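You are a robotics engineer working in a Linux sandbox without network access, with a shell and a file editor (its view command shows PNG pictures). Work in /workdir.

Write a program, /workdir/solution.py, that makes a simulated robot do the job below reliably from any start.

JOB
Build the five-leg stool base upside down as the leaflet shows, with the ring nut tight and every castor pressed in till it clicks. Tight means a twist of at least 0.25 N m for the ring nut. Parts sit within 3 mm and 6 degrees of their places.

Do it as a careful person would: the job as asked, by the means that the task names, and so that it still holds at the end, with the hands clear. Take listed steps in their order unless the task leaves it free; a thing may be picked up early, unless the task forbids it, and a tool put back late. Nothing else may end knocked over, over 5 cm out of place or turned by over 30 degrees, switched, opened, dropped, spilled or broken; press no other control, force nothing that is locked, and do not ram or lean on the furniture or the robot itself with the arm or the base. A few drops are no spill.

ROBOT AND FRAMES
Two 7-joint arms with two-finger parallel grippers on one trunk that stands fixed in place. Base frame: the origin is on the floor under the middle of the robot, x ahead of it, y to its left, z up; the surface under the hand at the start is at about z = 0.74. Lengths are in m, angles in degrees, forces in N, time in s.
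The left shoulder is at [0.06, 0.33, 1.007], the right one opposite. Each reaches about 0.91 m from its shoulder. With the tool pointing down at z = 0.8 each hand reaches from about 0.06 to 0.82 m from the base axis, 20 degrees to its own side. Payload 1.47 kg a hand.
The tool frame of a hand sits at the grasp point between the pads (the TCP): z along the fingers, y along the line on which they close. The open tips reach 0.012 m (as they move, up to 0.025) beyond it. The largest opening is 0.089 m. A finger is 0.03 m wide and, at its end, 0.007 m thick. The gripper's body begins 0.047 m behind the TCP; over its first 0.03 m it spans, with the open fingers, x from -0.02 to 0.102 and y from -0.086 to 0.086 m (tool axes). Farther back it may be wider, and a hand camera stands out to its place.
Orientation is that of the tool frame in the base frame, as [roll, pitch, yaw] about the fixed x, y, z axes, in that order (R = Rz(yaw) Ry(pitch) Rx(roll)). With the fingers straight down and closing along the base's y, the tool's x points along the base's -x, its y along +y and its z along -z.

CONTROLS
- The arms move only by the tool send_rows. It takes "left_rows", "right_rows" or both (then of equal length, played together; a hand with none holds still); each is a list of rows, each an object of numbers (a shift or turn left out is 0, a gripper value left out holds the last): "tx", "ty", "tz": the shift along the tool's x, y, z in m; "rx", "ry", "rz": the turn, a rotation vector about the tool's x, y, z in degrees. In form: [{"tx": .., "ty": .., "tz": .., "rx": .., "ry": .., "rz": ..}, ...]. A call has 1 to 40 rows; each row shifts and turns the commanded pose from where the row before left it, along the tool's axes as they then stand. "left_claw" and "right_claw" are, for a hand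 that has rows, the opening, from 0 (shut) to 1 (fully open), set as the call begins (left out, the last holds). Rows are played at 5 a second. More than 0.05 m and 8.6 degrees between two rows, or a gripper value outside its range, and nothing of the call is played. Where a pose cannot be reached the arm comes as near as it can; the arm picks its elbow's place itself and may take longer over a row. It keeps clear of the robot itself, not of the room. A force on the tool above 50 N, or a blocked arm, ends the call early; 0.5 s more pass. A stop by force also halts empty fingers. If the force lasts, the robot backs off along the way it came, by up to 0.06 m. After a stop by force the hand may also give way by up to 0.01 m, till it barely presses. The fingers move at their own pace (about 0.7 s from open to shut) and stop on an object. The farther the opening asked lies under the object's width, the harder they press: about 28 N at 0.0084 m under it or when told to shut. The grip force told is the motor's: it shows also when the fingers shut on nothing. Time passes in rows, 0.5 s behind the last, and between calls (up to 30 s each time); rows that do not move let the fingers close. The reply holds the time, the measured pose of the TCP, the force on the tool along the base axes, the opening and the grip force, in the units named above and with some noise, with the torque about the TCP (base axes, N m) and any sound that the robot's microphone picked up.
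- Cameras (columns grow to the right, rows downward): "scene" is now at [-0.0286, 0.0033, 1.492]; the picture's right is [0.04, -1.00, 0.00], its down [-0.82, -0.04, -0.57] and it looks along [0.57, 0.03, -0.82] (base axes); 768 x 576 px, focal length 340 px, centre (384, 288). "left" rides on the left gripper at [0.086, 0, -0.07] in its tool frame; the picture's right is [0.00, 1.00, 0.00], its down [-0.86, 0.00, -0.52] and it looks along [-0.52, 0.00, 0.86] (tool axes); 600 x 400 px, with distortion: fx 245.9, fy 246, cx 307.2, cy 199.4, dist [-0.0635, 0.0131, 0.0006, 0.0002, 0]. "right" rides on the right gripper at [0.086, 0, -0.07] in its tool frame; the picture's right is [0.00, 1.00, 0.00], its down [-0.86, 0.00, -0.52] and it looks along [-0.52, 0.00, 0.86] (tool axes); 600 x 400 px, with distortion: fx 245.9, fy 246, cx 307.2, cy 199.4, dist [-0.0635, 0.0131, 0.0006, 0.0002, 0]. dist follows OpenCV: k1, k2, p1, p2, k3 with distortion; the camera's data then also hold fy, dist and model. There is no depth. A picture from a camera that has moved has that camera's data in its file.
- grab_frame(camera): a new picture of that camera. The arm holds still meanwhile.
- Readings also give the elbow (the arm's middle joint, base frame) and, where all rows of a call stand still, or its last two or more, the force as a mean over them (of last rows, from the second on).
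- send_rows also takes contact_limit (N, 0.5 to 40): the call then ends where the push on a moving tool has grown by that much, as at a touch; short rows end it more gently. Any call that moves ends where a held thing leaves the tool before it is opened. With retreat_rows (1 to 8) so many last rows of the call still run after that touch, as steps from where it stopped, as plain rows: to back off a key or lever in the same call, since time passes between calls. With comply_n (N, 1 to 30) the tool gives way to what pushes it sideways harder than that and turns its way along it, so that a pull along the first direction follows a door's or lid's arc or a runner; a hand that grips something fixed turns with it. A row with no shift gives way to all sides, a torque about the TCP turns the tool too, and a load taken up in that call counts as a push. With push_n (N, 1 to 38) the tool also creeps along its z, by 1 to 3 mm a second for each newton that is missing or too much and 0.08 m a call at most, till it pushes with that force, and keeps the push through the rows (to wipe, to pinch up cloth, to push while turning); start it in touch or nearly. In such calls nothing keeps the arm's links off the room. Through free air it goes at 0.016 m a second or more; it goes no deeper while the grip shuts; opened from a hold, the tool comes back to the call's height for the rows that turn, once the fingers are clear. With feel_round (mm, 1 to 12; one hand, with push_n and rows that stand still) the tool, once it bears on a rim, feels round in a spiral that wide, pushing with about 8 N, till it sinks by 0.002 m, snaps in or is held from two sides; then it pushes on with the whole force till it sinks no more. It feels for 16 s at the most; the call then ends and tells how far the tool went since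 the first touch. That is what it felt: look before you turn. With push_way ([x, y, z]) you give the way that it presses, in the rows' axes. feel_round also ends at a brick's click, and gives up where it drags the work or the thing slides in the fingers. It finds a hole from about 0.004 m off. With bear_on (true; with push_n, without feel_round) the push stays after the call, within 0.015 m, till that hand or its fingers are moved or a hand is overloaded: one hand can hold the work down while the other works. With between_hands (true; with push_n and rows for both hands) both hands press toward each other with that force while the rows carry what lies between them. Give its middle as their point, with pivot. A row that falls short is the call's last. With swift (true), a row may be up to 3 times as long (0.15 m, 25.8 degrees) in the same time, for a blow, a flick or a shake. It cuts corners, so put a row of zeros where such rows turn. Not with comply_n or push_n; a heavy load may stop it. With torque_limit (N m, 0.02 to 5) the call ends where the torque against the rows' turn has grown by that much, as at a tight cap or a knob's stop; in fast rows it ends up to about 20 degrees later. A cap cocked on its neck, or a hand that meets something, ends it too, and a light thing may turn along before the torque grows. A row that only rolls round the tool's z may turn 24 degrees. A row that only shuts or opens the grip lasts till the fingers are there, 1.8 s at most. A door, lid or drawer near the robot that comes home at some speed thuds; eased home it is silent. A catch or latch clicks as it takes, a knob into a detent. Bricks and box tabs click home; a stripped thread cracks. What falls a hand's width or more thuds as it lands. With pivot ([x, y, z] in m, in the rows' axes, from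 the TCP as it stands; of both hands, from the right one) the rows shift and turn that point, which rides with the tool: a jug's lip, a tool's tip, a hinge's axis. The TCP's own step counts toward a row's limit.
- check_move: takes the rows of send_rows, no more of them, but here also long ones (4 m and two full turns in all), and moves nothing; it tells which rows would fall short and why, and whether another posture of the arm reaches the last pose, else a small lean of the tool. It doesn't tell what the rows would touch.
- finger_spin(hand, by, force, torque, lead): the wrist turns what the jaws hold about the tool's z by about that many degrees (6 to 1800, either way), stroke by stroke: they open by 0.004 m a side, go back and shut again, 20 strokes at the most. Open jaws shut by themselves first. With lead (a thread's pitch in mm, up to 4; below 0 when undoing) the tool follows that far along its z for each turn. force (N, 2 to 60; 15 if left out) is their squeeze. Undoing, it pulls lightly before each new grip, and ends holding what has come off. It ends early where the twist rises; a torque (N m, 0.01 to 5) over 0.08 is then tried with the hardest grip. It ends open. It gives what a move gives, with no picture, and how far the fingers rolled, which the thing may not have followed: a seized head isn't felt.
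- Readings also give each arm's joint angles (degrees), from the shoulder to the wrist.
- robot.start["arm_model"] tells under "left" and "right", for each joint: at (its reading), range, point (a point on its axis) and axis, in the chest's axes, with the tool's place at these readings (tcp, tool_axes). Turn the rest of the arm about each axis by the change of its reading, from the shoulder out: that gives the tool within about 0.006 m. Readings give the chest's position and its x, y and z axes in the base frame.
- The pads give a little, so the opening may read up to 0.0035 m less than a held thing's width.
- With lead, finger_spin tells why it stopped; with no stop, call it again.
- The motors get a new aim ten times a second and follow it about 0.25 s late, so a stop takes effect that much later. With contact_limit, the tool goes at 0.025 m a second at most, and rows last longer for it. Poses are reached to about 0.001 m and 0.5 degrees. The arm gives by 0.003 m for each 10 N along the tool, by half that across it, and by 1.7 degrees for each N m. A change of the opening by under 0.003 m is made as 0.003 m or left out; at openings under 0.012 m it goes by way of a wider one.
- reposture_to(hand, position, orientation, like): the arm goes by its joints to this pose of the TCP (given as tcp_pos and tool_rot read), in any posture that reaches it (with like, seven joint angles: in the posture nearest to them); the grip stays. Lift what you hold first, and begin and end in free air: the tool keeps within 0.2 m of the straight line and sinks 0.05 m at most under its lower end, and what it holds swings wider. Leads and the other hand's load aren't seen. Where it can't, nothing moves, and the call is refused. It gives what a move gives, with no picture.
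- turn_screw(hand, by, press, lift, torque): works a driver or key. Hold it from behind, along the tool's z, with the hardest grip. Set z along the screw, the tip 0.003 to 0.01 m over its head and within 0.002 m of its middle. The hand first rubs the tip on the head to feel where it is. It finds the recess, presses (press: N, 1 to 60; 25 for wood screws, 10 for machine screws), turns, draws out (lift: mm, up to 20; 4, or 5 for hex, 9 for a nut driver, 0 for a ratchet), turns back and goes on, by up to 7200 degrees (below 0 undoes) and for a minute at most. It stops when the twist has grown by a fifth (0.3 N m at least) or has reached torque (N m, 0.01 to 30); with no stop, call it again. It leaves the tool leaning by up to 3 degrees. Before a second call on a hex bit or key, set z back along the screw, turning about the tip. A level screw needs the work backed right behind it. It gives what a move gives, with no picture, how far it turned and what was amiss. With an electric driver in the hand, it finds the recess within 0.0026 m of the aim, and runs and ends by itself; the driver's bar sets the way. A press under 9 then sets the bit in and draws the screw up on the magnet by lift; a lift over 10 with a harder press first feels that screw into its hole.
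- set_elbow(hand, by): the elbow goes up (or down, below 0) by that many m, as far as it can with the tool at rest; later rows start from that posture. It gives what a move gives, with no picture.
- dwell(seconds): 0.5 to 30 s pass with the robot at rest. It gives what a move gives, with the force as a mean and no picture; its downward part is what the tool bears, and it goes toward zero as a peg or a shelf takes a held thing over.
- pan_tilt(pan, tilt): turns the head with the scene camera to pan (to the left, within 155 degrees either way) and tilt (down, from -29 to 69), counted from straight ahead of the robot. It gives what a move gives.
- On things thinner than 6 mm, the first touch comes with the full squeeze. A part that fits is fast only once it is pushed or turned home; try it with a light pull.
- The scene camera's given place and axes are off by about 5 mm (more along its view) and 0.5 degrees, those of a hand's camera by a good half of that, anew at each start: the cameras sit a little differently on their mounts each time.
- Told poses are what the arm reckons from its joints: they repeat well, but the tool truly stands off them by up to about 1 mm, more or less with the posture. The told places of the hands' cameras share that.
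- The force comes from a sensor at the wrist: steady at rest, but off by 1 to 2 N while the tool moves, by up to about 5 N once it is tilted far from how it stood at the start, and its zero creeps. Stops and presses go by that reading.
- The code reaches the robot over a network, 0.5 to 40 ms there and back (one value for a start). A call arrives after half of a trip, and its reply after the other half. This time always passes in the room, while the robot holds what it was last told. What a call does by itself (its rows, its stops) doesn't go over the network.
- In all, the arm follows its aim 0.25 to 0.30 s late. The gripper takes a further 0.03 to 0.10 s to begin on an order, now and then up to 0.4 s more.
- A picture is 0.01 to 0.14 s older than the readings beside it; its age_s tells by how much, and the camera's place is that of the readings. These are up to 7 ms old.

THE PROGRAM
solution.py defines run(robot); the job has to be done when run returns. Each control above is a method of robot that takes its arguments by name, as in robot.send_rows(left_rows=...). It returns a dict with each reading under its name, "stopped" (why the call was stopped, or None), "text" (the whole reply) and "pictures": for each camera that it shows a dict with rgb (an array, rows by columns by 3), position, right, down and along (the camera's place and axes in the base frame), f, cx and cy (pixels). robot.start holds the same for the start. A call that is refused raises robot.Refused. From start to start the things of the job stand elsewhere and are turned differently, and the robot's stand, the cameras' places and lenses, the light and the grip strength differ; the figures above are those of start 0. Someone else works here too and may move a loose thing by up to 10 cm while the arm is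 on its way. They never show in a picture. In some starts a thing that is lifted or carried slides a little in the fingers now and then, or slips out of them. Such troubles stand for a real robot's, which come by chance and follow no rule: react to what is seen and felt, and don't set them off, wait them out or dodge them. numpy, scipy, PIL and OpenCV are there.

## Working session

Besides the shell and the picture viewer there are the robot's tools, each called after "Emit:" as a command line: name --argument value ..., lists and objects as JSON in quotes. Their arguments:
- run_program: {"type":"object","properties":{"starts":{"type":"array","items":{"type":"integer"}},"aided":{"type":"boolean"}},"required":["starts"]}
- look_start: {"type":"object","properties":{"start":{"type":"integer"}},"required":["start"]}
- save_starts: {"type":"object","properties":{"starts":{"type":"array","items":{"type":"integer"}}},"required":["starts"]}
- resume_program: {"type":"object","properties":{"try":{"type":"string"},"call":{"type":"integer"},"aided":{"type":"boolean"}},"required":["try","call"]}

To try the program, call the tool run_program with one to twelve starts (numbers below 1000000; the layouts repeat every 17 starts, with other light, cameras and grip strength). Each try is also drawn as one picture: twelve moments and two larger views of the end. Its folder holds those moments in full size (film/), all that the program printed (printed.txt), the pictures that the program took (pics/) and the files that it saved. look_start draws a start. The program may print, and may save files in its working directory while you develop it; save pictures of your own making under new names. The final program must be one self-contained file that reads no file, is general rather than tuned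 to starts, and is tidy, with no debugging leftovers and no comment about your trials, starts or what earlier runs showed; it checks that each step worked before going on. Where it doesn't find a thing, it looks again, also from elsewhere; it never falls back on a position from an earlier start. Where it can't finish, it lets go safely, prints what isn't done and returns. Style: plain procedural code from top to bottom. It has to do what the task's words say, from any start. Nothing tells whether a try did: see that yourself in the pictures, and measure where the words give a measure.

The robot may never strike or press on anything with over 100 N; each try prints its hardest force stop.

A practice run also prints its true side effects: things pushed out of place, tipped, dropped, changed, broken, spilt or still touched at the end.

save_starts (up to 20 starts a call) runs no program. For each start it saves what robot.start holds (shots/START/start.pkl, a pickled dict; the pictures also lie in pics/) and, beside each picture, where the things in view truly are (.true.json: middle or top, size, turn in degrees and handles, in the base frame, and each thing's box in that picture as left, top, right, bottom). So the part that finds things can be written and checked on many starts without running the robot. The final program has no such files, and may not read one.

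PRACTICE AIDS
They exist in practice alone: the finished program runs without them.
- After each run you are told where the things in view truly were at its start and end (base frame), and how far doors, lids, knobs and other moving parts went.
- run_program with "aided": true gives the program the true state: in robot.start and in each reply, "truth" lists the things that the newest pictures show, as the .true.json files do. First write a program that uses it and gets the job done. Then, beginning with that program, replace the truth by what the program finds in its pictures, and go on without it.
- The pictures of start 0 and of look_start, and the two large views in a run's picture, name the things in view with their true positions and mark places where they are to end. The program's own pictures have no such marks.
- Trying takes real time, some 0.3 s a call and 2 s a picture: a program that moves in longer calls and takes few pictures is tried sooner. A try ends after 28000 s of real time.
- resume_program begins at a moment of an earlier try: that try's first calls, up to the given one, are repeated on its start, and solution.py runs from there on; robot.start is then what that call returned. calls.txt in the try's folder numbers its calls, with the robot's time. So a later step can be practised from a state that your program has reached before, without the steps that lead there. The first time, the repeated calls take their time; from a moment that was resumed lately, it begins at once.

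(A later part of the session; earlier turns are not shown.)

```bash
cd /workdir; cut -c1-250 runs/003_start0/printed.txt | head -70; ls runs/003_start0/pics; cat > mont.py <<'EOF'
import sys
from PIL import Image, ImageDraw
out=sys.argv[1]; cols=int(sys.argv[2]); sc=float(sys.argv[3]); fs=sys.argv[4:]
ims=[Image.open(f).convert('RGB') for f in fs]
w=int(max(i.width for i in ims)*sc); h=int(max(i.height for i in ims)*sc)
M=Image.new('RGB',(w*cols,h*((len(ims)+cols-1)//cols)))
for k,im in enumerate(ims):
    im=im.point(lambda v:int(255*(v/255)**0.7))
    im=im.resize((int(im.width*sc),int(im.height*sc)),Image.LANCZOS)
    ImageDraw.Draw(im).text((3,3),fs[k].split('/')[-1],fill=(255,255,0))
    M.paste(im,((k%cols)*w,(k//cols)*h))
M.save(out)
EOF
P=runs/003_start0/pics; python3 mont.py v/a.png 2 1.3 $P/002_left.png $P/004_left.png $P/006_left.png $P/010_left.png;  python3 mont.py v/b.png 2 1.3 $P/012_left.png $P/014_left.png $P/016_left.png $P/018_left.png; python3 mont.py v/c.png 2 1.3 $P/02[02468]_right.png $P/032_right.png
```

```text
/workdir/runs/003_start0 True 2
left n 8 t 2.2 real 1.9 err [-0.3  0.7 -0.3] 0.24 None [] [-62.7, -49.6, 81.4, 129.1, 52.4, 71.3, 171.5]
pic real 1.0 [0.426 0.114 0.891]
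taken
['stopped', 'text', 'taken', 'truth', 'pictures']
t: 2.2
left_tcp_pos: [0.4261, 0.1147, 0.8907]
left_tool_rot: [179.8, -0.1, -179.9]
left_contact_force: [-0.4, 0.3, 0.1]
left_wrist_torque: [-0.04, -0.06, 0.0]
left_gripper_width: 0.0889
left_finger_force: 0.0
left_joint angles: [-62.7, -49.6, 81.4, 129.1, 52.4, 71.3, 171.5]
left_elbow: [0.006, 0.112, 1.2031]
right_tcp_pos: [0.4476, -0.1171, 1.0387]
right_tool_rot: [180.0, 0.0, 180.0]
right_contact_force: [0.0, 0.0, -0.1]
right_wrist_torque: [0.0, 0.01, -0.01]
right_gripper_width: 0.0889
right_finger_force: 0.0
right_joint angles: [37.1, -7.2, -7.8, 112.9, -1.0, 74.3, -150.4]
right_elbow: [0.0759, -0.3268, 1.3039]
left joints allow a turn about the tool's z of: [360.0, -10.0]
chest position: [0.0001, 0.0, 1.0072]
chest axes: [[1.0, 0.0, 0.0], [0.0, 1.0, 0.0], [0.0, 0.0, 1.0]]
head pan, tilt: [2.5, 55.6]
left n 4 t 3.5 real 0.9 err [ 0.6 -0.7  0.9] 0.44 None [] [-112.2, -53.0, 113.4, 89.5, 46.7, 102.5, 172.5]
pic real 0.9 [0.481 0.114 0.856]
left n 9 t 5.9 real 1.8 err [-0.4 -0.3 -0.5] 0.22 None [] [-68.0, -31.6, 92.6, 129.8, 39.3, 55.7, 120.4]
pic real 1.3 [0.443 0.116 0.865]
left n 8 t 8.0 real 1.6 err [ 0.5 -0.4  0.3] 0.22 None [] [-71.7, -17.2, 98.9, 130.8, 22.8, 48.9, 72.2]
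pic real 1.0 [0.445 0.116 0.865]
left n 16 t 11.8 real 2.6 err [0.3 0.7 0.2] 0.36 None [] [-39.7, -50.2, 84.4, 150.7, 68.0, 33.5, 172.0]
pic real 1.2 [0.41  0.114 0.857]
left n 11 t 15.3 real 2.7 err [-1.1 -1.   1.4] 0.36 None [] [-95.1, -11.6, 63.1, 140.9, 14.4, 45.0, 137.3]
pic real 0.9 [0.398 0.54  0.864]
left n 4 t 17.4 real 1.4 err [-1.   1.3 -0. ] 0.45 None [] [-57.1, 31.3, 40.4, 103.1, -27.5, 85.7, 175.1]
pic real 1.2 [0.442 0.54  0.846]
left n 7 t 20.1 real 2.0 err [1.3 0.9 0.3] 0.36 None [] [-60.5, -37.5, 18.2, 171.5, 43.2, 37.9, 101.9]
pic real 1.1 [0.284 0.511 0.856]
left n 7 t 22.1 real 1.6 err [-0.5 -0.6 -0.6] 0.3 None [] [-67.9, -48.1, 52.7, 165.0, 44.0, 57.9, 171.3]
pic real 1.0 [0.302 0.422 0.847]
right n 7 t 24.8 real 2.4 err [-0.1  1.   0.2] 0.0 None [] [12.7, 17.5, -6.5, 115.8, 2.7, 46.8, -175.3]
pic real 1.2 [ 0.573 -0.272  0.845]
right n 4 t 26.2 real 1.3 err [-0.2  0.1 -1. ] 0.2 None [] [4.6, 54.4, 0.5, 56.5, 2.1, 100.1, -175.2]
pic real 0.9 [ 0.612 -0.272  0.836]
right n 8 t 29.3 real 2.3 err [210.8  41.1   2.1] 22.7 stopped in row 4 (right hand): the arm was blocked (forearm on something outside); the commanded pose is now the measured one [] [-43.6, 52.1, 66.5, 94.6, -38.4, 87.8, -147.7]
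pic real 1.0 [ 0.333 -0.32   0.837]
right n 7 t 30.2 real 1.0 err [154.5 196.8 -32.2] 21.62 stopped in row 2 (right hand): the arm was blocked (forearm on something outside); the commanded pose is now the measured one [] [-46.2, 50.7, 67.8, 97.7, -38.6, 86.3, -148.1]
pic real 1.1 [ 0.383 -0.48   0.874]
right n 9 t 31.0 real 0.8 err [148.1 193.8 -32.9] 64.39 stopped in row 2 (right hand): the arm was blocked; the commanded pose is now the measured one [] [-46.3, 50.5, 68.0, 98.4, -38.4, 85.9, -147.7]
pic real 0.7 [ 0.386 -0.474  0.874]
right n 6 t 33.5 real 2.3 err [ 0.5 -1.  -0.3] 0.3 None [] [-62.0, 31.3, 103.6, 123.6, -32.9, 68.0, -122.5]
pic real 1.0 [ 0.432 -0.1    0.951]
right n 8 t 36.0 real 2.3 err [-0.5  0.4 -0.1] 0.09 None [] [-6.1, 44.7, 53.0, 84.5, -72.1, 51.7, -109.9]
pic real 1.2 [ 0.702 -0.     0.943]
{'stopped': None, 'text': 'every row is in reach', 'every row is in reach': '', 'truth': [{'name': 'slotted hub', 'centre': [0.444, 0.114, 0.777], 'size': [0.124, 0.124, 0.075], 'yaw': 144.0, 'tilt': 0, 'foot_top_z': [0.74, 0.815]}, {'name': 'locking
000_left.json
000_left.png
000_right.json
000_right.png
000_scene.json
000_scene.png
002_left.json
002_left.png
004_left.json
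004_left.png
007_left.json
007_left.png
009_left.json
009_left.png
012_left.json
012_left.png
014_left.json
014_left.png
017_left.json
017_left.png
019_left.json
019_left.png
021_left.json
021_left.png
024_right.json
024_right.png
026_right.json
026_right.png
028_right.json
028_right.png
031_right.json
031_right.png
033_right.json
033_right.png
035_right.json
035_right.png
038_right.json
038_right.png
040_scene.json
040_scene.pngTraceback (most recent call last):
  File "/workdir/mont.py", line 4, in <module>
    ims=[Image.open(f).convert('RGB') for f in fs]
         ~~~~~~~~~~^^^
    fp = builtins.open(filename, "rb")
FileNotFoundError: [Errno 2] No such file or directory: 'runs/003_start0/pics/006_left.png'
Traceback (most recent call last):
  File "/workdir/mont.py", line 4, in <module>
    ims=[Image.open(f).convert('RGB') for f in fs]
         ~~~~~~~~~~^^^
FileNotFoundError: [Errno 2] No such file or directory: 'runs/003_start0/pics/016_left.png'
Traceback (most recent call last):
  File "/workdir/mont.py", line 4, in <module>
    ims=[Image.open(f).convert('RGB') for f in fs]
         ~~~~~~~~~~^^^
FileNotFoundError: [Errno 2] No such file or directory: 'runs/003_start0/pics/032_right.png'
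```

View /workdir/v/a.png

```text
The path /workdir/v/a.png does not exist. Please provide a valid path.
```

View /workdir/v/b.png

```text
The path /workdir/v/b.png does not exist. Please provide a valid path.
```

View /workdir/v/c.png

```text
The path /workdir/v/c.png does not exist. Please provide a valid path.
```

```bash
cd /workdir; P=runs/003_start0/pics; python3 mont.py v/a.png 2 1.3 $P/00[247]_left.png $P/012_left.png;  python3 mont.py v/b.png 2 1.3 $P/01[479]_left.png $P/021_left.png; python3 mont.py v/c.png 2 1.3 $P/02[468]_right.png $P/038_right.png
```

```text
(no output)
```

View /workdir/v/a.png

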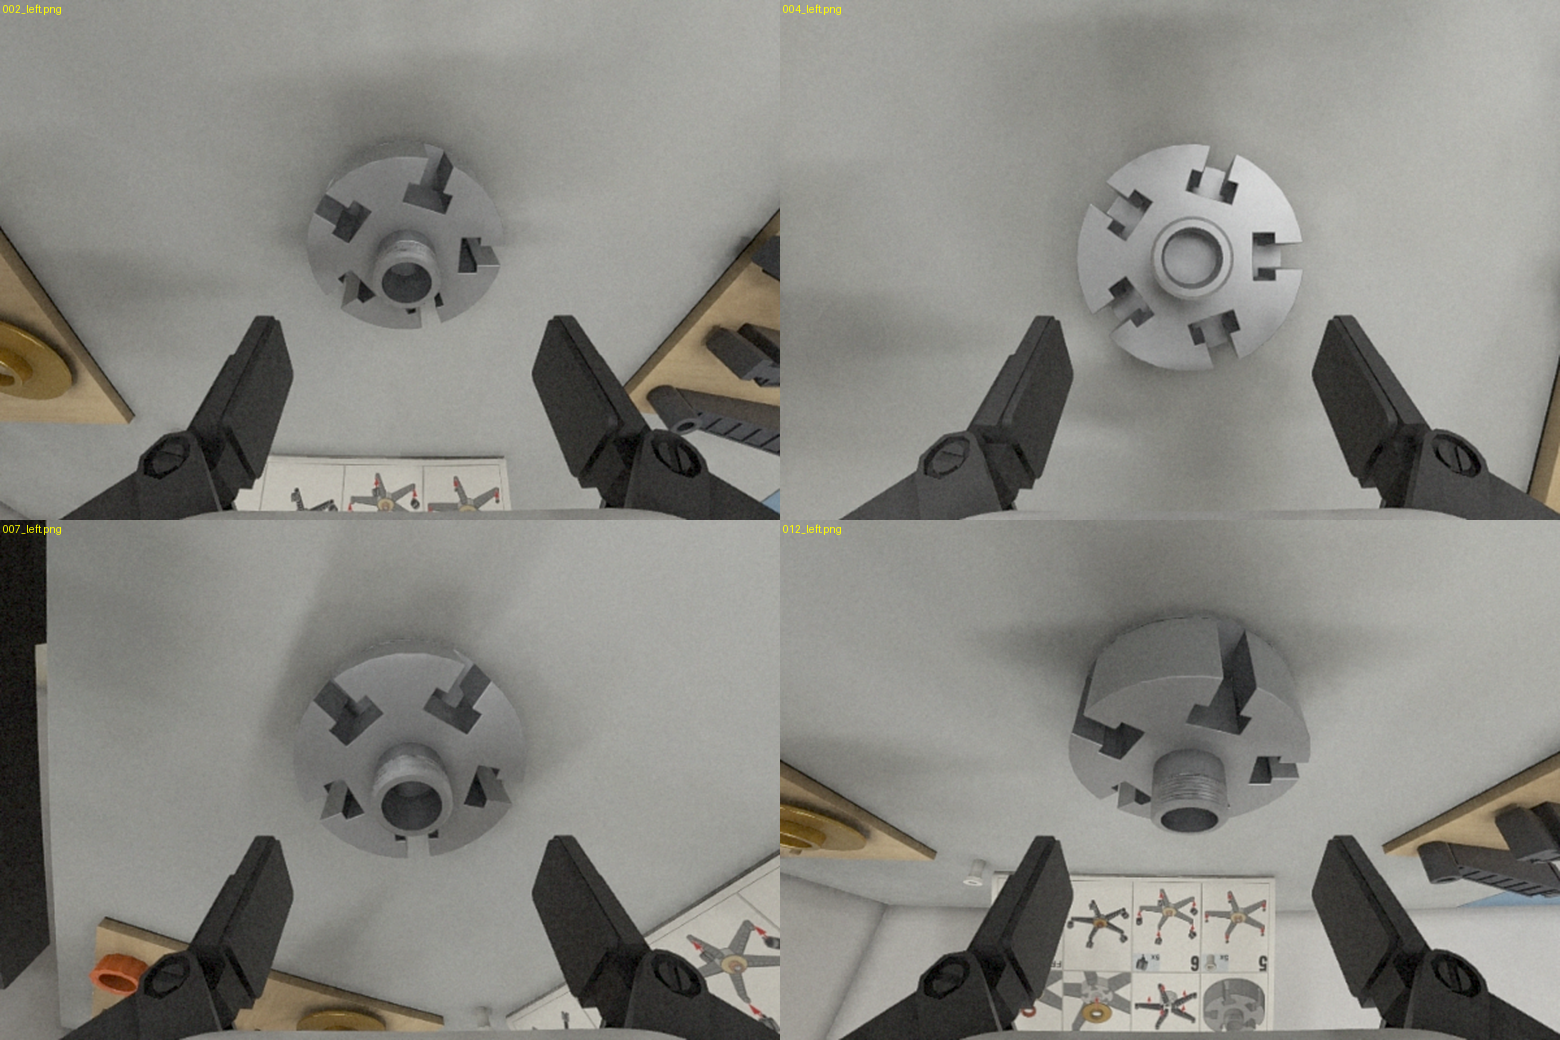

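View /workdir/v/b.png

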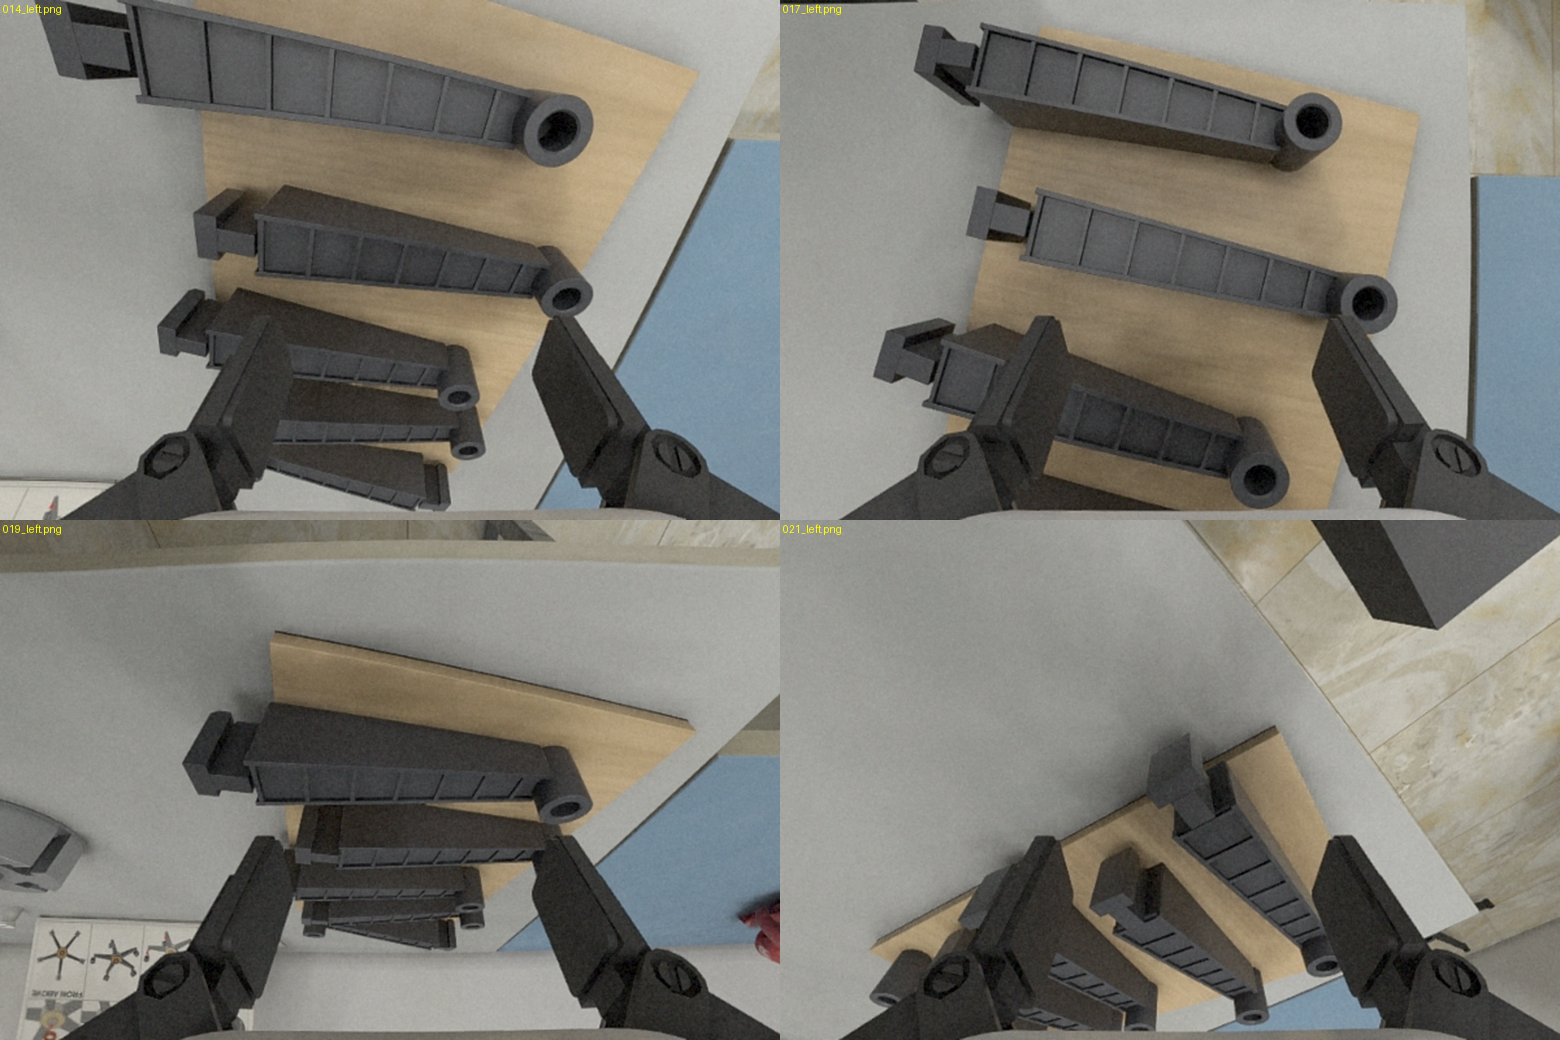

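View /workdir/v/c.png

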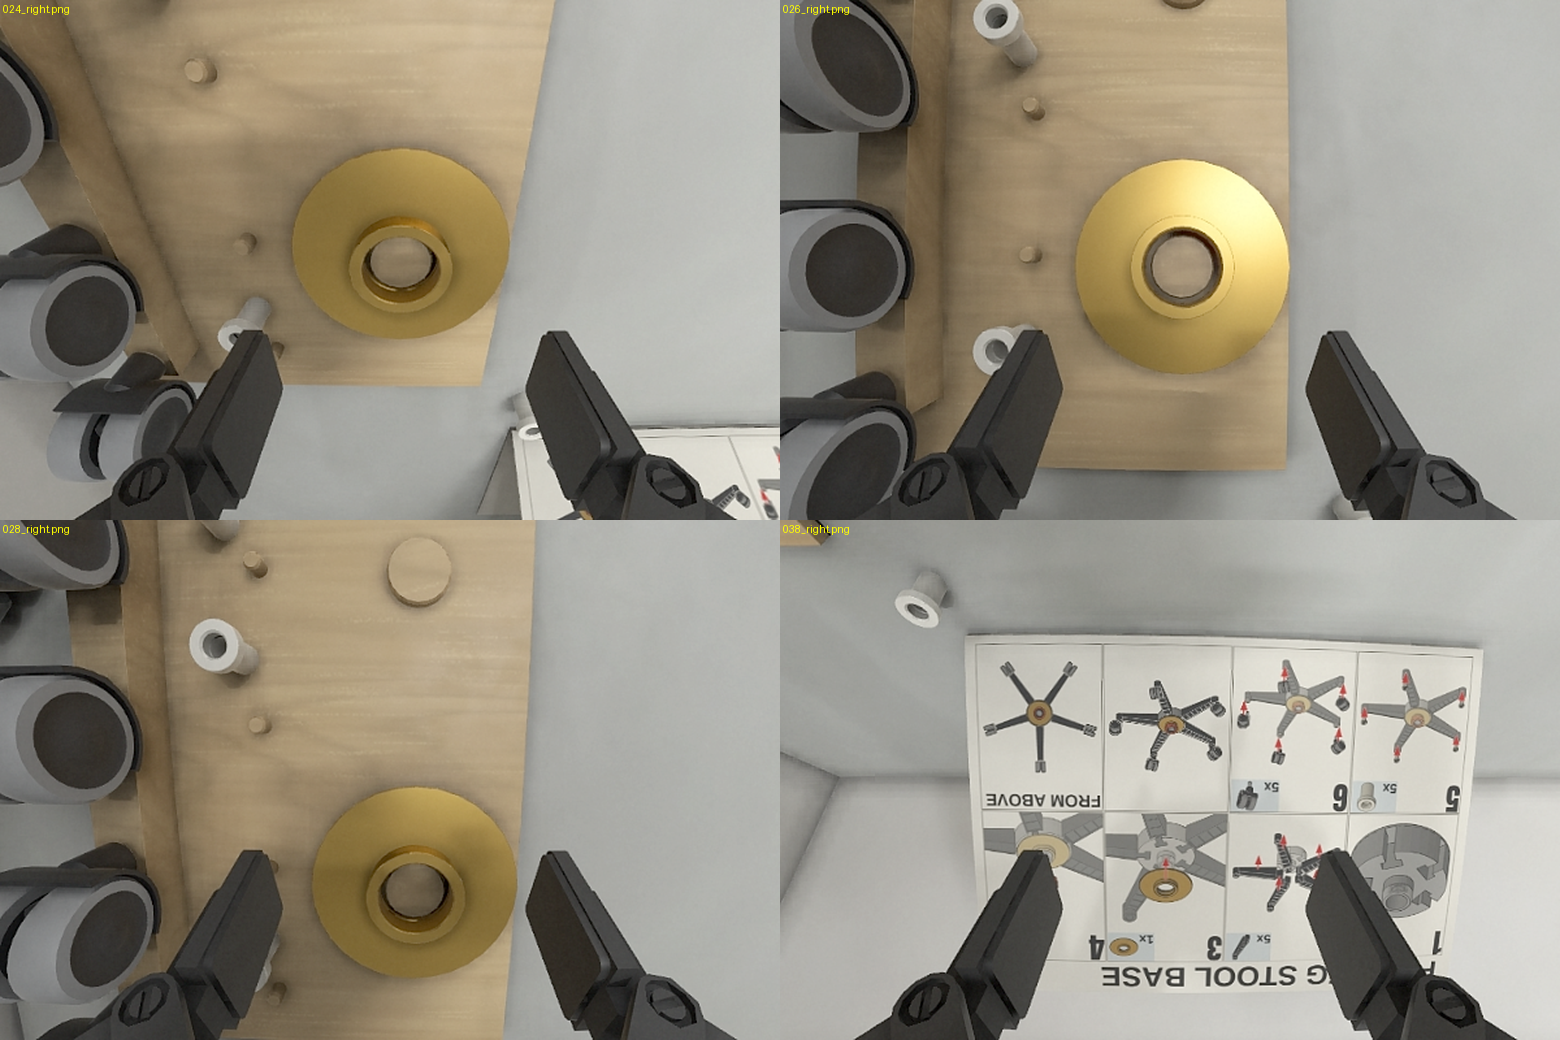

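View /workdir/runs/003_start0/film.png

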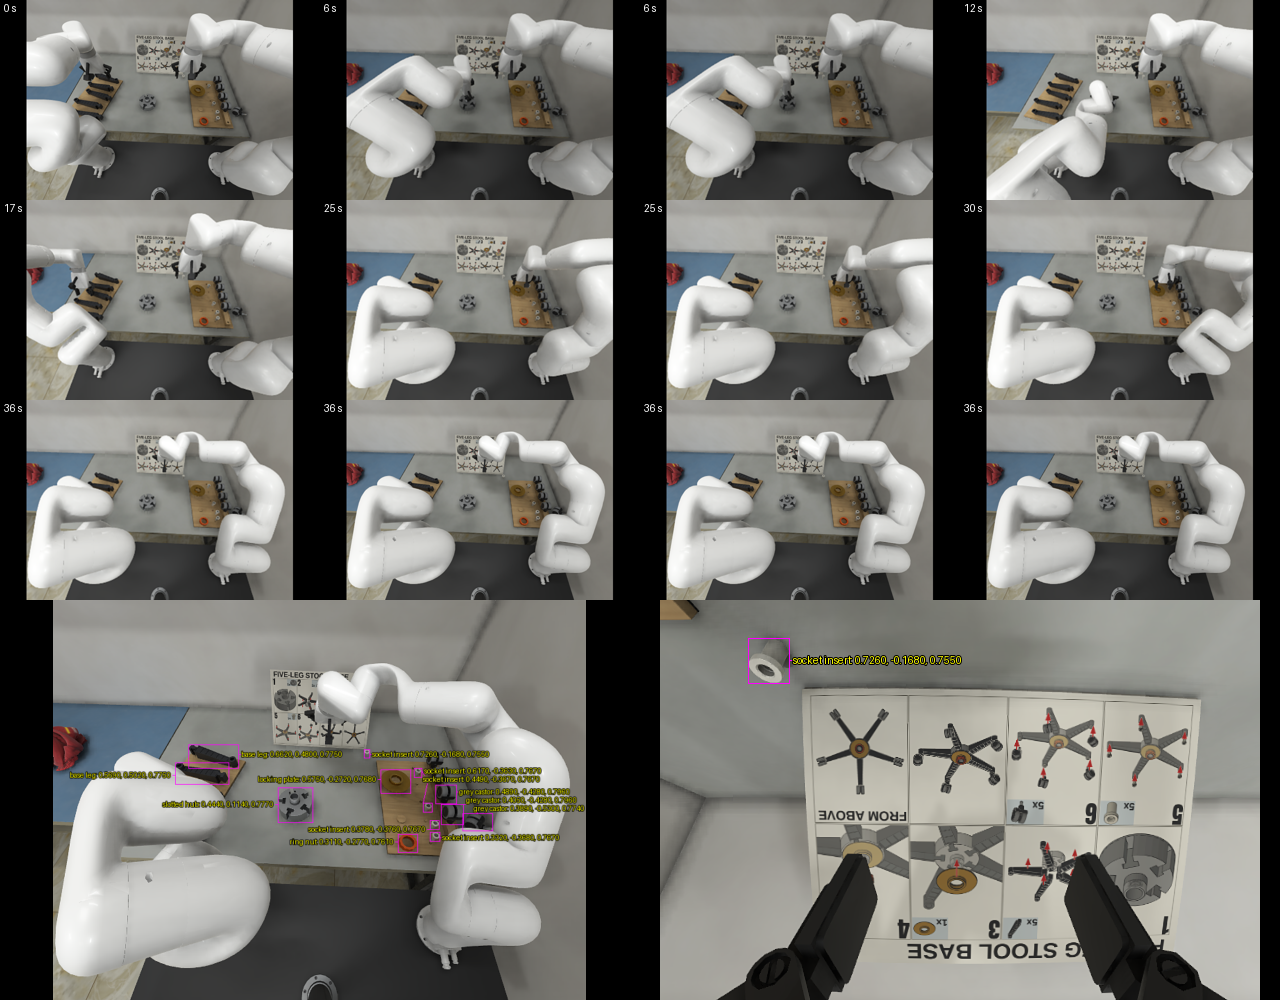

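```bash
cd /workdir; python3 -c "
import pickle, numpy as np
for s in range(17):
    d=pickle.load(open(f'shots/{s}/start.pkl','rb'))
    p=d['pictures']
    print(s,'L',d['left_tcp_pos'],[round(x) for x in d['left_joint angles']],'R',d['right_tcp_pos'],[round(x) for x in d['right_tool_rot']],[round(x) for x in d['right_joint angles']],d['chest position'][2],d['head pan, tilt'],p['scene']['position'],p['scene']['f'],p['left']['f'],p['left']['cx'],p['right']['f'])
d=pickle.load(open(f'shots/0/start.pkl','rb'));c=d['pictures']['scene']
def bp(u,v,z):
    r=c['along']+c['right']*(u-c['cx'])/c['f']+c['down']*(v-c['cy'])/c['f']; return np.round(c['position']+r*(z-c['position'][2])/r[2],3)
for n,u,v in [('table FR',643,394),('table BR',558,165),('table back',250,155),('table front',250,377),('leaflet BL',318,207),('leaflet BR',450,213),('board FL',482,366),('board FR',595,369),('board BL',467,232),('left edge',160,200),('left edge',120,295)]: print(n,bp(u,v,0.74))
"
```

```text
0 L [0.4546, 0.3701, 1.0026] [-60, -24, 47, 126, 18, 71, 159] R [0.4476, -0.1172, 1.0388] [180, 0, 180] [37, -7, -8, 113, -1, 74, -150] 1.0072 [2.5, 55.6] [-0.0286  0.0033  1.492 ] 339.5 245.9 307.2 245.9
1 L [0.4349, 0.3435, 0.9993] [62, -35, -52, 130, -28, 76, -157] R [0.3837, -0.078, 1.0944] [-180, 0, -180] [42, -13, -4, 110, -1, 83, -141] 1.0069 [5.0, 56.5] [-0.0297  0.0063  1.4908] 366.3 245.9 307.2 245.9
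2 L [0.3491, 0.353, 1.1026] [-51, -44, 29, 125, 20, 94, 152] R [0.4629, -0.0053, 1.0978] [-180, 0, -180] [26, 9, 14, 85, -2, 86, -140] 1.007 [13.8, 58.4] [-0.0337  0.0168  1.4885] 355.6 245.9 307.2 245.9
3 L [0.3841, 0.2579, 1.1053] [73, -41, -39, 119, -25, 94, -141] R [0.3773, -0.1036, 1.0701] [-180, 0, -180] [53, -18, -15, 118, -5, 80, -140] 1.0069 [2.5, 50.4] [-0.0232  0.0035  1.4989] 311.9 245.9 307.2 245.9
4 L [0.3826, 0.2606, 1.0781] [82, -49, -44, 123, -32, 95, -134] R [0.3775, -0.1032, 1.0657] [-180, 0, -180] [47, -18, -10, 118, -3, 79, -142] 1.007 [5.3, 54.4] [-0.0276  0.0068  1.4935] 342.7 245.9 307.2 245.9
5 L [0.4074, 0.2763, 1.0314] [32, -26, -19, 130, -9, 75, -163] R [0.4442, -0.1311, 1.0014] [-180, 0, -180] [53, -9, -24, 120, -4, 68, -149] 1.0068 [3.8, 50.7] [-0.0236  0.0051  1.4984] 364.1 245.9 307.2 245.9
6 L [0.3579, 0.2934, 1.1054] [57, -43, -31, 123, -21, 95, -148] R [0.3776, -0.1034, 1.069] [-180, 0, -180] [54, -18, -16, 118, -5, 80, -140] 1.0071 [0.5, 52.7] [-2.5400e-02  6.0000e-04  1.4957e+00] 301.0 245.9 307.2 245.9
7 L [0.3636, 0.2866, 1.0984] [66, -46, -36, 124, -25, 96, -143] R [0.4593, -0.056, 1.0355] [-180, 0, -180] [31, 1, 4, 104, 0, 75, -146] 1.0071 [2.7, 51.4] [-0.0242  0.0036  1.4975] 372.2 245.9 307.2 245.9
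8 L [0.4298, 0.1712, 1.0008] [39, -14, -14, 126, -4, 68, -154] R [0.4374, -0.1518, 1.0103] [-180, 0, -180] [83, -19, -51, 121, -16, 72, -141] 1.0069 [-3.5, 52.6] [-0.0255 -0.0047  1.4958] 324.7 245.9 307.2 245.9
9 L [0.3953, 0.2404, 1.0526] [36, -27, -17, 127, -8, 79, -158] R [0.4387, -0.1469, 1.0241] [-180, 0, -180] [83, -19, -51, 119, -15, 74, -142] 1.007 [8.2, 58.1] [-0.0321  0.0101  1.4887] 298.9 245.9 307.2 245.9
10 L [0.3957, 0.2396, 1.1021] [35, -26, -15, 119, -7, 87, -158] R [0.4426, -0.1364, 1.0194] [180, 0, -180] [56, -11, -27, 118, -5, 71, -149] 1.0071 [0.1, 56.1] [-2.9000e-02  1.0000e-04  1.4914e+00] 357.0 245.9 307.2 245.9
11 L [0.4919, 0.2368, 1.0584] [117, -60, -63, 105, -53, 104, -125] R [0.4452, -0.1235, 1.0582] [-180, 0, 180] [46, -9, -16, 111, -2, 77, -150] 1.0072 [5.2, 61.6] [-0.0358  0.006   1.4846] 389.5 245.9 307.2 245.9
12 L [0.4191, 0.1975, 1.0136] [75, -28, -46, 127, -20, 74, -142] R [0.2771, -0.5282, 1.0292] [180, 0, -180] [-48, -37, 4, 139, 3, 78, 135] 1.0071 [-4.0, 50.2] [-0.0231 -0.0055  1.4991] 382.9 245.9 307.2 245.9
13 L [0.4677, 0.3473, 0.9998] [66, -28, -58, 124, -25, 73, -161] R [0.4608, -0.0413, 1.003] [-180, 0, -180] [28, 4, 8, 107, 0, 70, -144] 1.0069 [7.8, 53.6] [-0.0271  0.0104  1.4946] 345.2 245.9 307.2 245.9
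14 L [0.4049, 0.2243, 1.0446] [82, -40, -48, 125, -29, 85, -135] R [0.4538, -0.0905, 1.0263] [-180, 0, -180] [26, -4, 5, 111, 0, 72, -149] 1.0071 [2.9, 51.5] [-0.0243  0.0039  1.4973] 288.0 245.9 307.2 245.9
15 L [0.4215, 0.1903, 1.0146] [73, -25, -44, 126, -18, 73, -143] R [0.454, -0.0917, 1.0186] [180, 0, -180] [26, -3, 5, 112, 0, 71, -149] 1.0071 [5.1, 50.7] [-0.0238  0.007   1.4984] 357.7 245.9 307.2 245.9
16 L [0.3981, 0.3558, 1.0483] [-64, -41, 42, 128, 27, 86, 149] R [0.4587, -0.0602, 1.0071] [180, 0, -180] [30, 1, 4, 109, 0, 70, -146] 1.0069 [5.8, 55.8] [-0.0291  0.0074  1.4916] 312.8 245.9 307.2 245.9
table FR [ 0.228 -0.559  0.74 ]
table BR [ 1.047 -0.572  0.74 ]
table back [1.057 0.544 0.74 ]
table front [0.228 0.32  0.74 ]
leaflet BL [0.793 0.252 0.74 ]
leaflet BR [ 0.784 -0.17   0.74 ]
board FL [ 0.278 -0.211  0.74 ]
board FR [ 0.282 -0.47   0.74 ]
board BL [ 0.703 -0.216  0.74 ]
left edge [0.803 0.773 0.74 ]
left edge [0.433 0.724 0.74 ]
```

```bash
mkdir -p /workdir/src; cd /workdir; cat > kin0.py <<'EOF'
import time
import numpy as np
from scipy.spatial.transform import Rotation as Rot
S = {}
def rot(axis, deg):
    return Rot.from_rotvec(np.radians(deg) * np.asarray(axis, float)).as_matrix()
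def tool(h, tilt=0.0, roll=0.0):
    return rot([0, 0, 1], h) @ np.diag([1., -1, -1]) @ rot([0, 1, 0], tilt) @ rot([1, 0, 0], roll)
def setup(start):
    S['last'] = start
    for hand in ('left', 'right'):
        m = start['arm_model'][hand]
        c = np.array(start['chest position'])
        S[hand] = dict(at=np.radians(m['at']), rng=np.radians(m['range']), point=np.array(m['point']) + c,
                       axis=np.array(m['axis']) / np.linalg.norm(m['axis'], axis=1)[:, None], tcp=np.array(m['tcp']) + c,
                       R=Rot.from_matrix(np.array(m['tool_axes']).T).as_matrix())
def fk(hand, q):
    m = S[hand]; n = len(q)
    R = np.tile(np.eye(3), (n, 1, 1)); t = np.zeros((n, 3)); pts = []; axes = []
    for j in range(7):
        pts.append(R @ m['point'][j] + t); axes.append(R @ m['axis'][j])
        Rj = Rot.from_rotvec((q[:, j] - m['at'][j])[:, None] * m['axis'][j]).as_matrix()
        t = t + np.einsum('nij,nj->ni', R, m['point'][j] - Rj @ m['point'][j]); R = R @ Rj
    return R @ m['tcp'] + t, R @ m['R'], np.stack(pts, 1), np.stack(axes, 1)
def ik(hand, p, R, j3=0.0):
    m = S[hand]; sg = 1 if hand == 'right' else -1
    p = np.atleast_2d(p); R = np.reshape(R, (-1, 3, 3)); n = len(p)
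    w = p - 0.247 * R[:, :, 2] - m['point'][0]
    az = np.arctan2(w[:, 1], w[:, 0])
    q = np.tile(np.radians([0, 10, j3, 90, 0, 70, 0]), (n, 1)); q[:, 0] = sg * az - np.radians(j3) * 0.7
    q[:, 6] = -sg * ((np.arctan2(R[:, 0, 1], -R[:, 1, 1]) - az + np.pi) % (2 * np.pi) - np.pi)
    for it in range(40):
        P, Q, pts, ax = fk(hand, q)
        e = np.hstack([p - P, 0.3 * Rot.from_matrix(R @ Q.transpose(0, 2, 1)).as_rotvec()])
        J = np.concatenate([np.cross(ax, P[:, None] - pts), 0.3 * ax], 2).transpose(0, 2, 1)
        J[:, :, 2] = 0
        dq = np.einsum('nij,ni->nj', J, np.linalg.solve(J @ J.transpose(0, 2, 1) + 1e-4 * np.eye(6), e[..., None])[..., 0])
        q = np.clip(q + dq / np.maximum(1, np.abs(dq).max(1) / 0.4)[:, None], m['rng'][:, 0], m['rng'][:, 1])
    return q, np.linalg.norm(e, axis=1)
def pose(hand):
    r = S['last']
    return np.array(r[hand + '_tcp_pos']), Rot.from_euler('xyz', r[hand + '_tool_rot'], degrees=True).as_matrix()
def report(tag, hand, r, p1, R1, t0, ts):
    S['last'] = r
    p, R = pose(hand)
    print(tag, hand, 'dt %.1f' % (r['t'] - ts), 'real %.1f' % (time.time() - t0), 'err', np.round((p - p1) * 1000, 1), round(np.degrees(Rot.from_matrix(R.T @ R1).magnitude()), 2), r['stopped'], [round(a) for a in r[hand + '_joint angles']], np.round(r[hand + '_elbow'], 2), r[hand+'_contact_force'])
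def move(robot, hand, p1, R1, step=0.04, still=0, **kw):
    p0, R0 = pose(hand); p1 = np.array(p1)
    rv = Rot.from_matrix(R0.T @ R1).as_rotvec()
    n = int(max(1, np.ceil(np.linalg.norm(p1 - p0) / step), np.ceil(np.degrees(np.linalg.norm(rv)) / 8)))
    rows = []
    for i in range(n):
        Ri = R0 @ Rot.from_rotvec(rv * i / n).as_matrix()
        rows.append(dict(zip(('tx', 'ty', 'tz', 'rx', 'ry', 'rz'), map(float, [*(Ri.T @ (p1 - p0) / n), *(np.degrees(rv) / n)]))))
    rows += [{}] * still
    t0 = time.time(); ts = S['last']['t']
    r = robot.send_rows(**{hand + '_rows': rows}, **kw)
    report('rows%d' % n, hand, r, p1, R1, t0, ts)
    return r
def jump(robot, hand, p1, R1, j3=0.0):
    q, e = ik(hand, np.array(p1), R1, j3)
    print('  ik', np.round(np.degrees(q[0])), 'e %.4f' % e[0])
    t0 = time.time(); ts = S['last']['t']
    try:
        r = robot.reposture_to(hand=hand, position=[float(x) for x in p1], orientation=[float(x) for x in Rot.from_matrix(R1).as_euler('xyz', degrees=True)], like=[float(x) for x in np.degrees(q[0])])
    except robot.Refused as ex:
        print('refused', ex); return
    report('jump', hand, r, p1, R1, t0, ts)
    return r
def view(target, dist, R):
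    along = R @ np.array([-0.518, 0, 0.855])
    return np.array(target) - along * dist - R @ np.array([0.086, 0, -0.07]), R
EOF
cat > solution.py <<'EOF'
import sys; sys.path.insert(0, '/workdir')
from kin0 import *
def run(robot):
    print('wall clock', time.time() % 10000)
    setup(robot.start)
    r = jump(robot, 'right', [0.45, -0.2, 1.0], tool(0, 31))
    if r: print(r['text'][:200].replace('\n', '|'), '...', r['text'][-300:].replace('\n', '|'))
    robot.grab_frame(camera='right')
    jump(robot, 'left', [0.45, 0.4, 1.0], tool(0, 31))
    robot.grab_frame(camera='left')
    for tg, d, R in [([0.33, -0.3, 0.77], 0.18, tool(0, 31)), ([0.33, -0.3, 0.77], 0.17, tool(0, 0)), ([0.33, -0.3, 0.77], 0.17, tool(70, 0)), ([0.33, -0.3, 0.77], 0.17, tool(130, 0)),
                     ([0.40, -0.43, 0.80], 0.18, tool(90, 0)), ([0.40, -0.43, 0.80], 0.18, tool(90, -25)), ([0.40, -0.43, 0.80], 0.19, tool(45, 0)),  ([0.40, -0.43, 0.80], 0.18, tool(0, 0)), ([0.40, -0.43, 0.80], 0.18, tool(0, 31))]:
        move(robot, 'right', *view(tg, d, R)); robot.grab_frame(camera='right')
    move(robot, 'right', [0.45, -0.2, 1.0], tool(0, 0))
    for i in range(2):
        move(robot, 'right', [0.45, -0.2, 1.0], tool(0, 0), still=5)
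    move(robot, 'right', [0.45, -0.0, 0.9], tool(0, 0))
    jump(robot, 'right', [0.45, -0.2, 0.9], tool(0, 0))
    jump(robot, 'right', [0.45, -0.2, 0.9], tool(120, 0))
    jump(robot, 'right', [0.46, -0.2, 0.9], tool(120, 0))
    jump(robot, 'right', [0.46, -0.2, 0.9], tool(0, 0), 40)
    for i in range(2):
        move(robot, 'right', [0.46, -0.2, 0.9+0.05*(1-i)], tool(0, 0), step=0.01)
    print(robot.check_move(right_rows=[{'tz': 0.1}, {'tx': 0.5}])['text'])
    print('wall clock', time.time() % 10000)
EOF
```

```text
(no output)
```

Emit:
run_program --starts '[0,10]'

```text
start 0: the program ran to its end; ended at 43 s after 33 calls; force stops 0; side effects: pressed on wallx- with the arm or base; picture: runs/004_start0/film.png
truly, at the start (base frame, m): slotted hub middle [0.444, 0.114, 0.777], turned 144.0 degrees; locking plate middle [0.575, -0.272, 0.768], turned -90.0 degrees; base leg middle [0.319, 0.511, 0.775], turned 80.0 degrees; socket insert middle [0.332, -0.368, 0.767], turned -10.0 degrees; base leg middle [0.405, 0.54, 0.775], turned 77.0 degrees; socket insert middle [0.378, -0.376, 0.767], turned -123.0 degrees; base leg middle [0.486, 0.489, 0.775], turned 71.0 degrees; socket insert middle [0.449, -0.367, 0.767], turned -149.0 degrees; base leg middle [0.569, 0.502, 0.775], turned 77.0 degrees; socket insert middle [0.726, -0.168, 0.755], turned 6.0 degrees; base leg middle [0.662, 0.48, 0.775], turned -107.0 degrees; socket insert middle [0.617, -0.363, 0.767], turned 46.0 degrees; ring nut middle [0.311, -0.277, 0.761], turned 162.0 degrees; grey castor middle [0.389, -0.53, 0.774], turned 49.0 degrees; grey castor middle [0.405, -0.428, 0.796], turned 0.0 degrees; grey castor middle [0.489, -0.428, 0.796], turned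 0.0 degrees
truly, at the end (base frame, m): slotted hub middle [0.444, 0.114, 0.777], turned 144.0 degrees; locking plate middle [0.575, -0.272, 0.768], turned -90.0 degrees; base leg middle [0.319, 0.511, 0.775], turned 80.0 degrees; socket insert middle [0.332, -0.368, 0.767], turned -10.0 degrees; base leg middle [0.405, 0.54, 0.775], turned 77.0 degrees; socket insert middle [0.378, -0.376, 0.767], turned -123.0 degrees; base leg middle [0.486, 0.489, 0.775], turned 71.0 degrees; socket insert middle [0.449, -0.367, 0.767], turned -149.0 degrees; base leg middle [0.569, 0.502, 0.775], turned 77.0 degrees; socket insert middle [0.726, -0.168, 0.755], turned 6.0 degrees; base leg middle [0.662, 0.48, 0.775], turned -107.0 degrees; ring nut middle [0.311, -0.277, 0.761], turned 162.0 degrees; grey castor middle [0.389, -0.53, 0.774], turned 49.0 degrees; grey castor middle [0.405, -0.428, 0.796], turned 0.0 degrees; grey castor middle [0.489, -0.428, 0.796], turned 0.0 degrees; grey castor middle [0.573, -0.428, 0.796], turned 0.0 degrees
thing outside); the commanded pose is now the measured one [26, -55, -34, 178, -44, 36, 7] [-0.12 -0.45  1.21] [0.1, 0.2, 0.3]
rows10 right dt 1.6 real 1.1 err [-55.1  81.8   5.1] 76.43 stopped in row 2 (right hand): the arm was blocked; the commanded pose is now the measured one [24, -54, -32, 177, -40, 35, 3] [-0.12 -0.44  1.22] [0.2, 0.1, 0.3]
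rows4 right dt 1.8 real 1.1 err [-44.7  76.9 -10.7] 20.5 stopped in row 3 (right hand): the arm was blocked (forearm on something outside); the commanded pose is now the measured one [26, -45, -37, 168, -34, 39, -12] [-0.08 -0.44  1.24] [0.3, 0.1, 0.2]
rows5 right dt 1.6 real 1.1 err [ 0.1 -0.5  0.3] 0.25 None [29, -20, -45, 146, -18, 50, -2] [ 0.02 -0.39  1.3 ] [0.5, 0.0, 0.3]
rows4 right dt 1.3 real 0.9 err [0.3 0.4 0.3] 0.37 None [2, -44, -44, 177, -43, 16, 0] [-0.12 -0.37  1.24] [0.2, 0.3, -0.1]
rows7 right dt 2.1 real 1.5 err [-0.6  0.2  0.7] 0.2 None [39, -13, -18, 124, -4, 68, 22] [ 0.06 -0.35  1.3 ] [0.0, 0.0, 0.3]
rows1 right dt 1.8 real 2.0 err [ 0.3 -0.8 -0.4] 0.33 None [38, -13, -18, 125, -4, 68, 22] [ 0.06 -0.36  1.3 ] [0.0, 0.0, -0.1]
rows1 right dt 1.7 real 1.2 err [ 0.4  0.1 -0.5] 0.25 None [38, -13, -19, 124, -4, 68, 22] [ 0.06 -0.35  1.3 ] [0.1, 0.1, 0.1]
rows6 right dt 1.9 real 1.3 err [-2.1  0.4  0.5] 0.45 None [47, 12, -7, 114, 2, 54, 39] [ 0.14 -0.25  1.28] [0.0, 0.1, -0.3]
  ik [ 18.  -6.   0. 135.  -0.  51.  18.] e 0.0000
jump right dt 1.5 real 2.2 err [-0.5 -0.3 -0.5] 0.3 None [19, -6, 0, 135, 0, 51, 18] [ 0.08 -0.32  1.3 ] [-0.1, 0.0, 0.1]
  ik [  18.   -6.    0.  135.   -0.   51. -102.] e 0.0000
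jump right dt 3.0 real 2.0 err [-0.1  0.1 -0.3] 0.32 None [24, -6, -6, 135, 0, 51, -101] [ 0.08 -0.33  1.3 ] [-0.1, 0.0, 0.0]
  ik [  18.   -4.    0.  134.   -0.   51. -102.] e 0.0000
jump right dt 0.8 real 1.2 err [-0.4 -0.1 -0.1] 0.36 None [24, -4, -6, 134, 0, 51, -102] [ 0.09 -0.32  1.3 ] [0.0, 0.0, 0.1]
  ik [-23.  -6.  40. 134.   5.  51.  14.] e 0.0000
jump right dt 3.0 real 3.1 err [0.1 0.3 0.4] 0.3 None [-14, -5, 32, 134, 4, 51, 15] [ 0.08 -0.31  1.3 ] [0.2, 0.1, 0.1]
rows5 right dt 1.6 real 1.4 err [-0.2 -0.9 -0.3] 0.14 None [-20, -10, 36, 129, 7, 60, 12] [ 0.06 -0.3   1.3 ] [0.1, 0.1, 0.0]
rows5 right dt 1.5 real 1.0 err [-0.1  0.9 -0.4] 0.22 None [-20, -5, 38, 133, 4, 51, 15] [ 0.09 -0.3   1.3 ] [0.1, 0.2, 0.1]
right hand would fall short: row 2 (row 2: the arm is stretched; short by 0.189 m and 0.0 degrees; no clear posture reaches the last pose from here)
wall clock 562.6541926860809

start 10: the program ran to its end; ended at 49 s after 33 calls; force stops 0; side effects: pressed on wallx- with the arm or base; picture: runs/004_start10/film.png
truly, at the start (base frame, m): slotted hub middle [0.55, 0.064, 0.777], turned 37.0 degrees; locking plate middle [0.575, -0.322, 0.768], turned -90.0 degrees; base leg middle [0.264, 0.391, 0.775], turned 97.0 degrees; socket insert middle [0.317, -0.408, 0.767], turned -90.0 degrees; base leg middle [0.335, 0.425, 0.775], turned 90.0 degrees; socket insert middle [0.436, -0.419, 0.767], turned -18.0 degrees; base leg middle [0.442, 0.307, 0.772], turned 105.0 degrees; socket insert middle [0.485, -0.408, 0.767], turned -90.0 degrees; base leg middle [0.556, 0.461, 0.775], turned 93.0 degrees; socket insert middle [0.71, -0.294, 0.755], turned 90.0 degrees; base leg middle [0.745, 0.411, 0.763], turned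 101.0 degrees; socket insert middle [0.72, -0.19, 0.755], turned -41.0 degrees; ring nut middle [0.469, -0.162, 0.749], turned 164.0 degrees; grey castor middle [0.321, -0.478, 0.796], turned 0.0 degrees; grey castor middle [0.405, -0.478, 0.796], turned 0.0 degrees; grey castor middle [0.489, -0.478, 0.796], turned 0.0 degrees
truly, at the end (base frame, m): slotted hub middle [0.55, 0.064, 0.777], turned 37.0 degrees; locking plate middle [0.575, -0.322, 0.768], turned -90.0 degrees; base leg middle [0.264, 0.391, 0.775], turned 97.0 degrees; socket insert middle [0.317, -0.408, 0.767], turned -90.0 degrees; base leg middle [0.335, 0.425, 0.775], turned 90.0 degrees; socket insert middle [0.436, -0.419, 0.767], turned -18.0 degrees; base leg middle [0.442, 0.307, 0.772], turned 105.0 degrees; socket insert middle [0.485, -0.408, 0.767], turned -90.0 degrees; base leg middle [0.556, 0.461, 0.775], turned 93.0 degrees; base leg middle [0.745, 0.411, 0.763], turned 101.0 degrees; socket insert middle [0.72, -0.19, 0.755], turned -41.0 degrees; ring nut middle [0.469, -0.162, 0.749], turned 164.0 degrees; grey castor middle [0.321, -0.478, 0.796], turned 0.0 degrees; grey castor middle [0.405, -0.478, 0.796], turned 0.0 degrees; grey castor middle [0.489, -0.478, 0.796], turned 0.0 degrees; grey castor middle [0.583, -0.494, 0.791], turned 66.0 degrees
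asured one [55, -43, -53, 162, -42, 55, -41] [-0.   -0.5   1.24] [-0.1, -0.3, -0.4]
rows4 right dt 2.2 real 1.4 err [-25.6  42.6 -15.1] 4.11 stopped in row 4 (right hand): the arm was blocked (forearm on something outside); the commanded pose is now the measured one [52, -41, -61, 152, -42, 59, -62] [-0.01 -0.49  1.25] [0.1, 0.3, 0.0]
rows4 right dt 1.4 real 0.9 err [-0.1 -0.1  0. ] 0.1 None [57, -22, -52, 148, -50, 62, -51] [ 0.05 -0.42  1.29] [0.2, -0.1, -0.1]
rows7 right dt 2.0 real 1.2 err [0.3 0.1 0. ] 0.14 None [49, -31, -61, 144, -32, 57, -34] [ 0.01 -0.46  1.27] [0.2, 0.2, -0.1]
rows6 right dt 1.9 real 1.5 err [ 0.2 -0.5  0.1] 0.14 None [40, -24, -55, 145, -25, 52, 4] [ 0.02 -0.42  1.29] [0.1, 0.2, -0.1]
rows4 right dt 1.3 real 1.1 err [-0.7  0.5  0.4] 0.28 None [8, -48, -53, 176, -56, 20, 8] [-0.13 -0.4   1.23] [0.0, 0.1, 0.1]
rows7 right dt 2.8 real 2.4 err [ 1.2 -2.4  0.4] 0.1 None [50, -14, -29, 124, -7, 68, 24] [ 0.06 -0.37  1.3 ] [-0.2, 0.0, 0.0]
rows1 right dt 2.6 real 1.8 err [-0.7  1.4 -0.4] 0.1 None [50, -14, -29, 124, -7, 68, 25] [ 0.06 -0.37  1.3 ] [0.2, -0.2, 0.1]
rows1 right dt 1.7 real 2.0 err [ 0.3 -0.1  0.4] 0.0 None [50, -14, -29, 124, -7, 68, 25] [ 0.06 -0.37  1.3 ] [0.0, 0.0, -0.2]
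rows6 right dt 1.8 real 1.7 err [0.9 0.4 0.6] 0.14 None [60, 13, -22, 113, 6, 55, 36] [ 0.13 -0.24  1.28] [0.1, -0.2, 0.0]
  ik [ 18.  -6.   0. 135.  -0.  51.  18.] e 0.0000
jump right dt 2.4 real 2.0 err [ 0.1 -0.2 -0.3] 0.24 None [19, -6, -1, 135, 0, 51, 18] [ 0.08 -0.32  1.3 ] [0.1, 0.0, -0.1]
  ik [  18.   -6.    0.  135.   -0.   51. -102.] e 0.0000
jump right dt 3.8 real 3.9 err [ 0.4 -0.4 -0.2] 0.25 None [24, -6, -6, 135, -1, 51, -101] [ 0.08 -0.33  1.3 ] [0.1, -0.1, 0.1]
  ik [  18.   -4.    0.  134.   -0.   51. -102.] e 0.0000
jump right dt 0.9 real 0.7 err [ 0.2 -0.4  0. ] 0.25 None [24, -4, -6, 133, -1, 51, -101] [ 0.09 -0.32  1.3 ] [-0.1, 0.0, -0.2]
  ik [-23.  -6.  40. 134.   5.  51.  14.] e 0.0000
jump right dt 3.0 real 2.2 err [-0.2 -0.2 -0.4] 0.24 None [-15, -5, 32, 134, 4, 51, 15] [ 0.08 -0.31  1.3 ] [0.2, 0.5, -0.1]
rows6 right dt 1.8 real 2.4 err [-0.5  0.  -0. ] 0.17 None [-21, -10, 38, 129, 8, 60, 12] [ 0.06 -0.3   1.3 ] [0.1, 0.0, -0.4]
rows6 right dt 1.7 real 1.2 err [0.4 0.2 0.2] 0.5 None [-21, -6, 39, 134, 4, 51, 15] [ 0.08 -0.3   1.3 ] [0.1, 0.1, -0.1]
right hand would fall short: row 2 (row 2: the arm is stretched; short by 0.188 m and 0.0 degrees; no clear posture reaches the last pose from here)
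wall clock 570.731024980545
```

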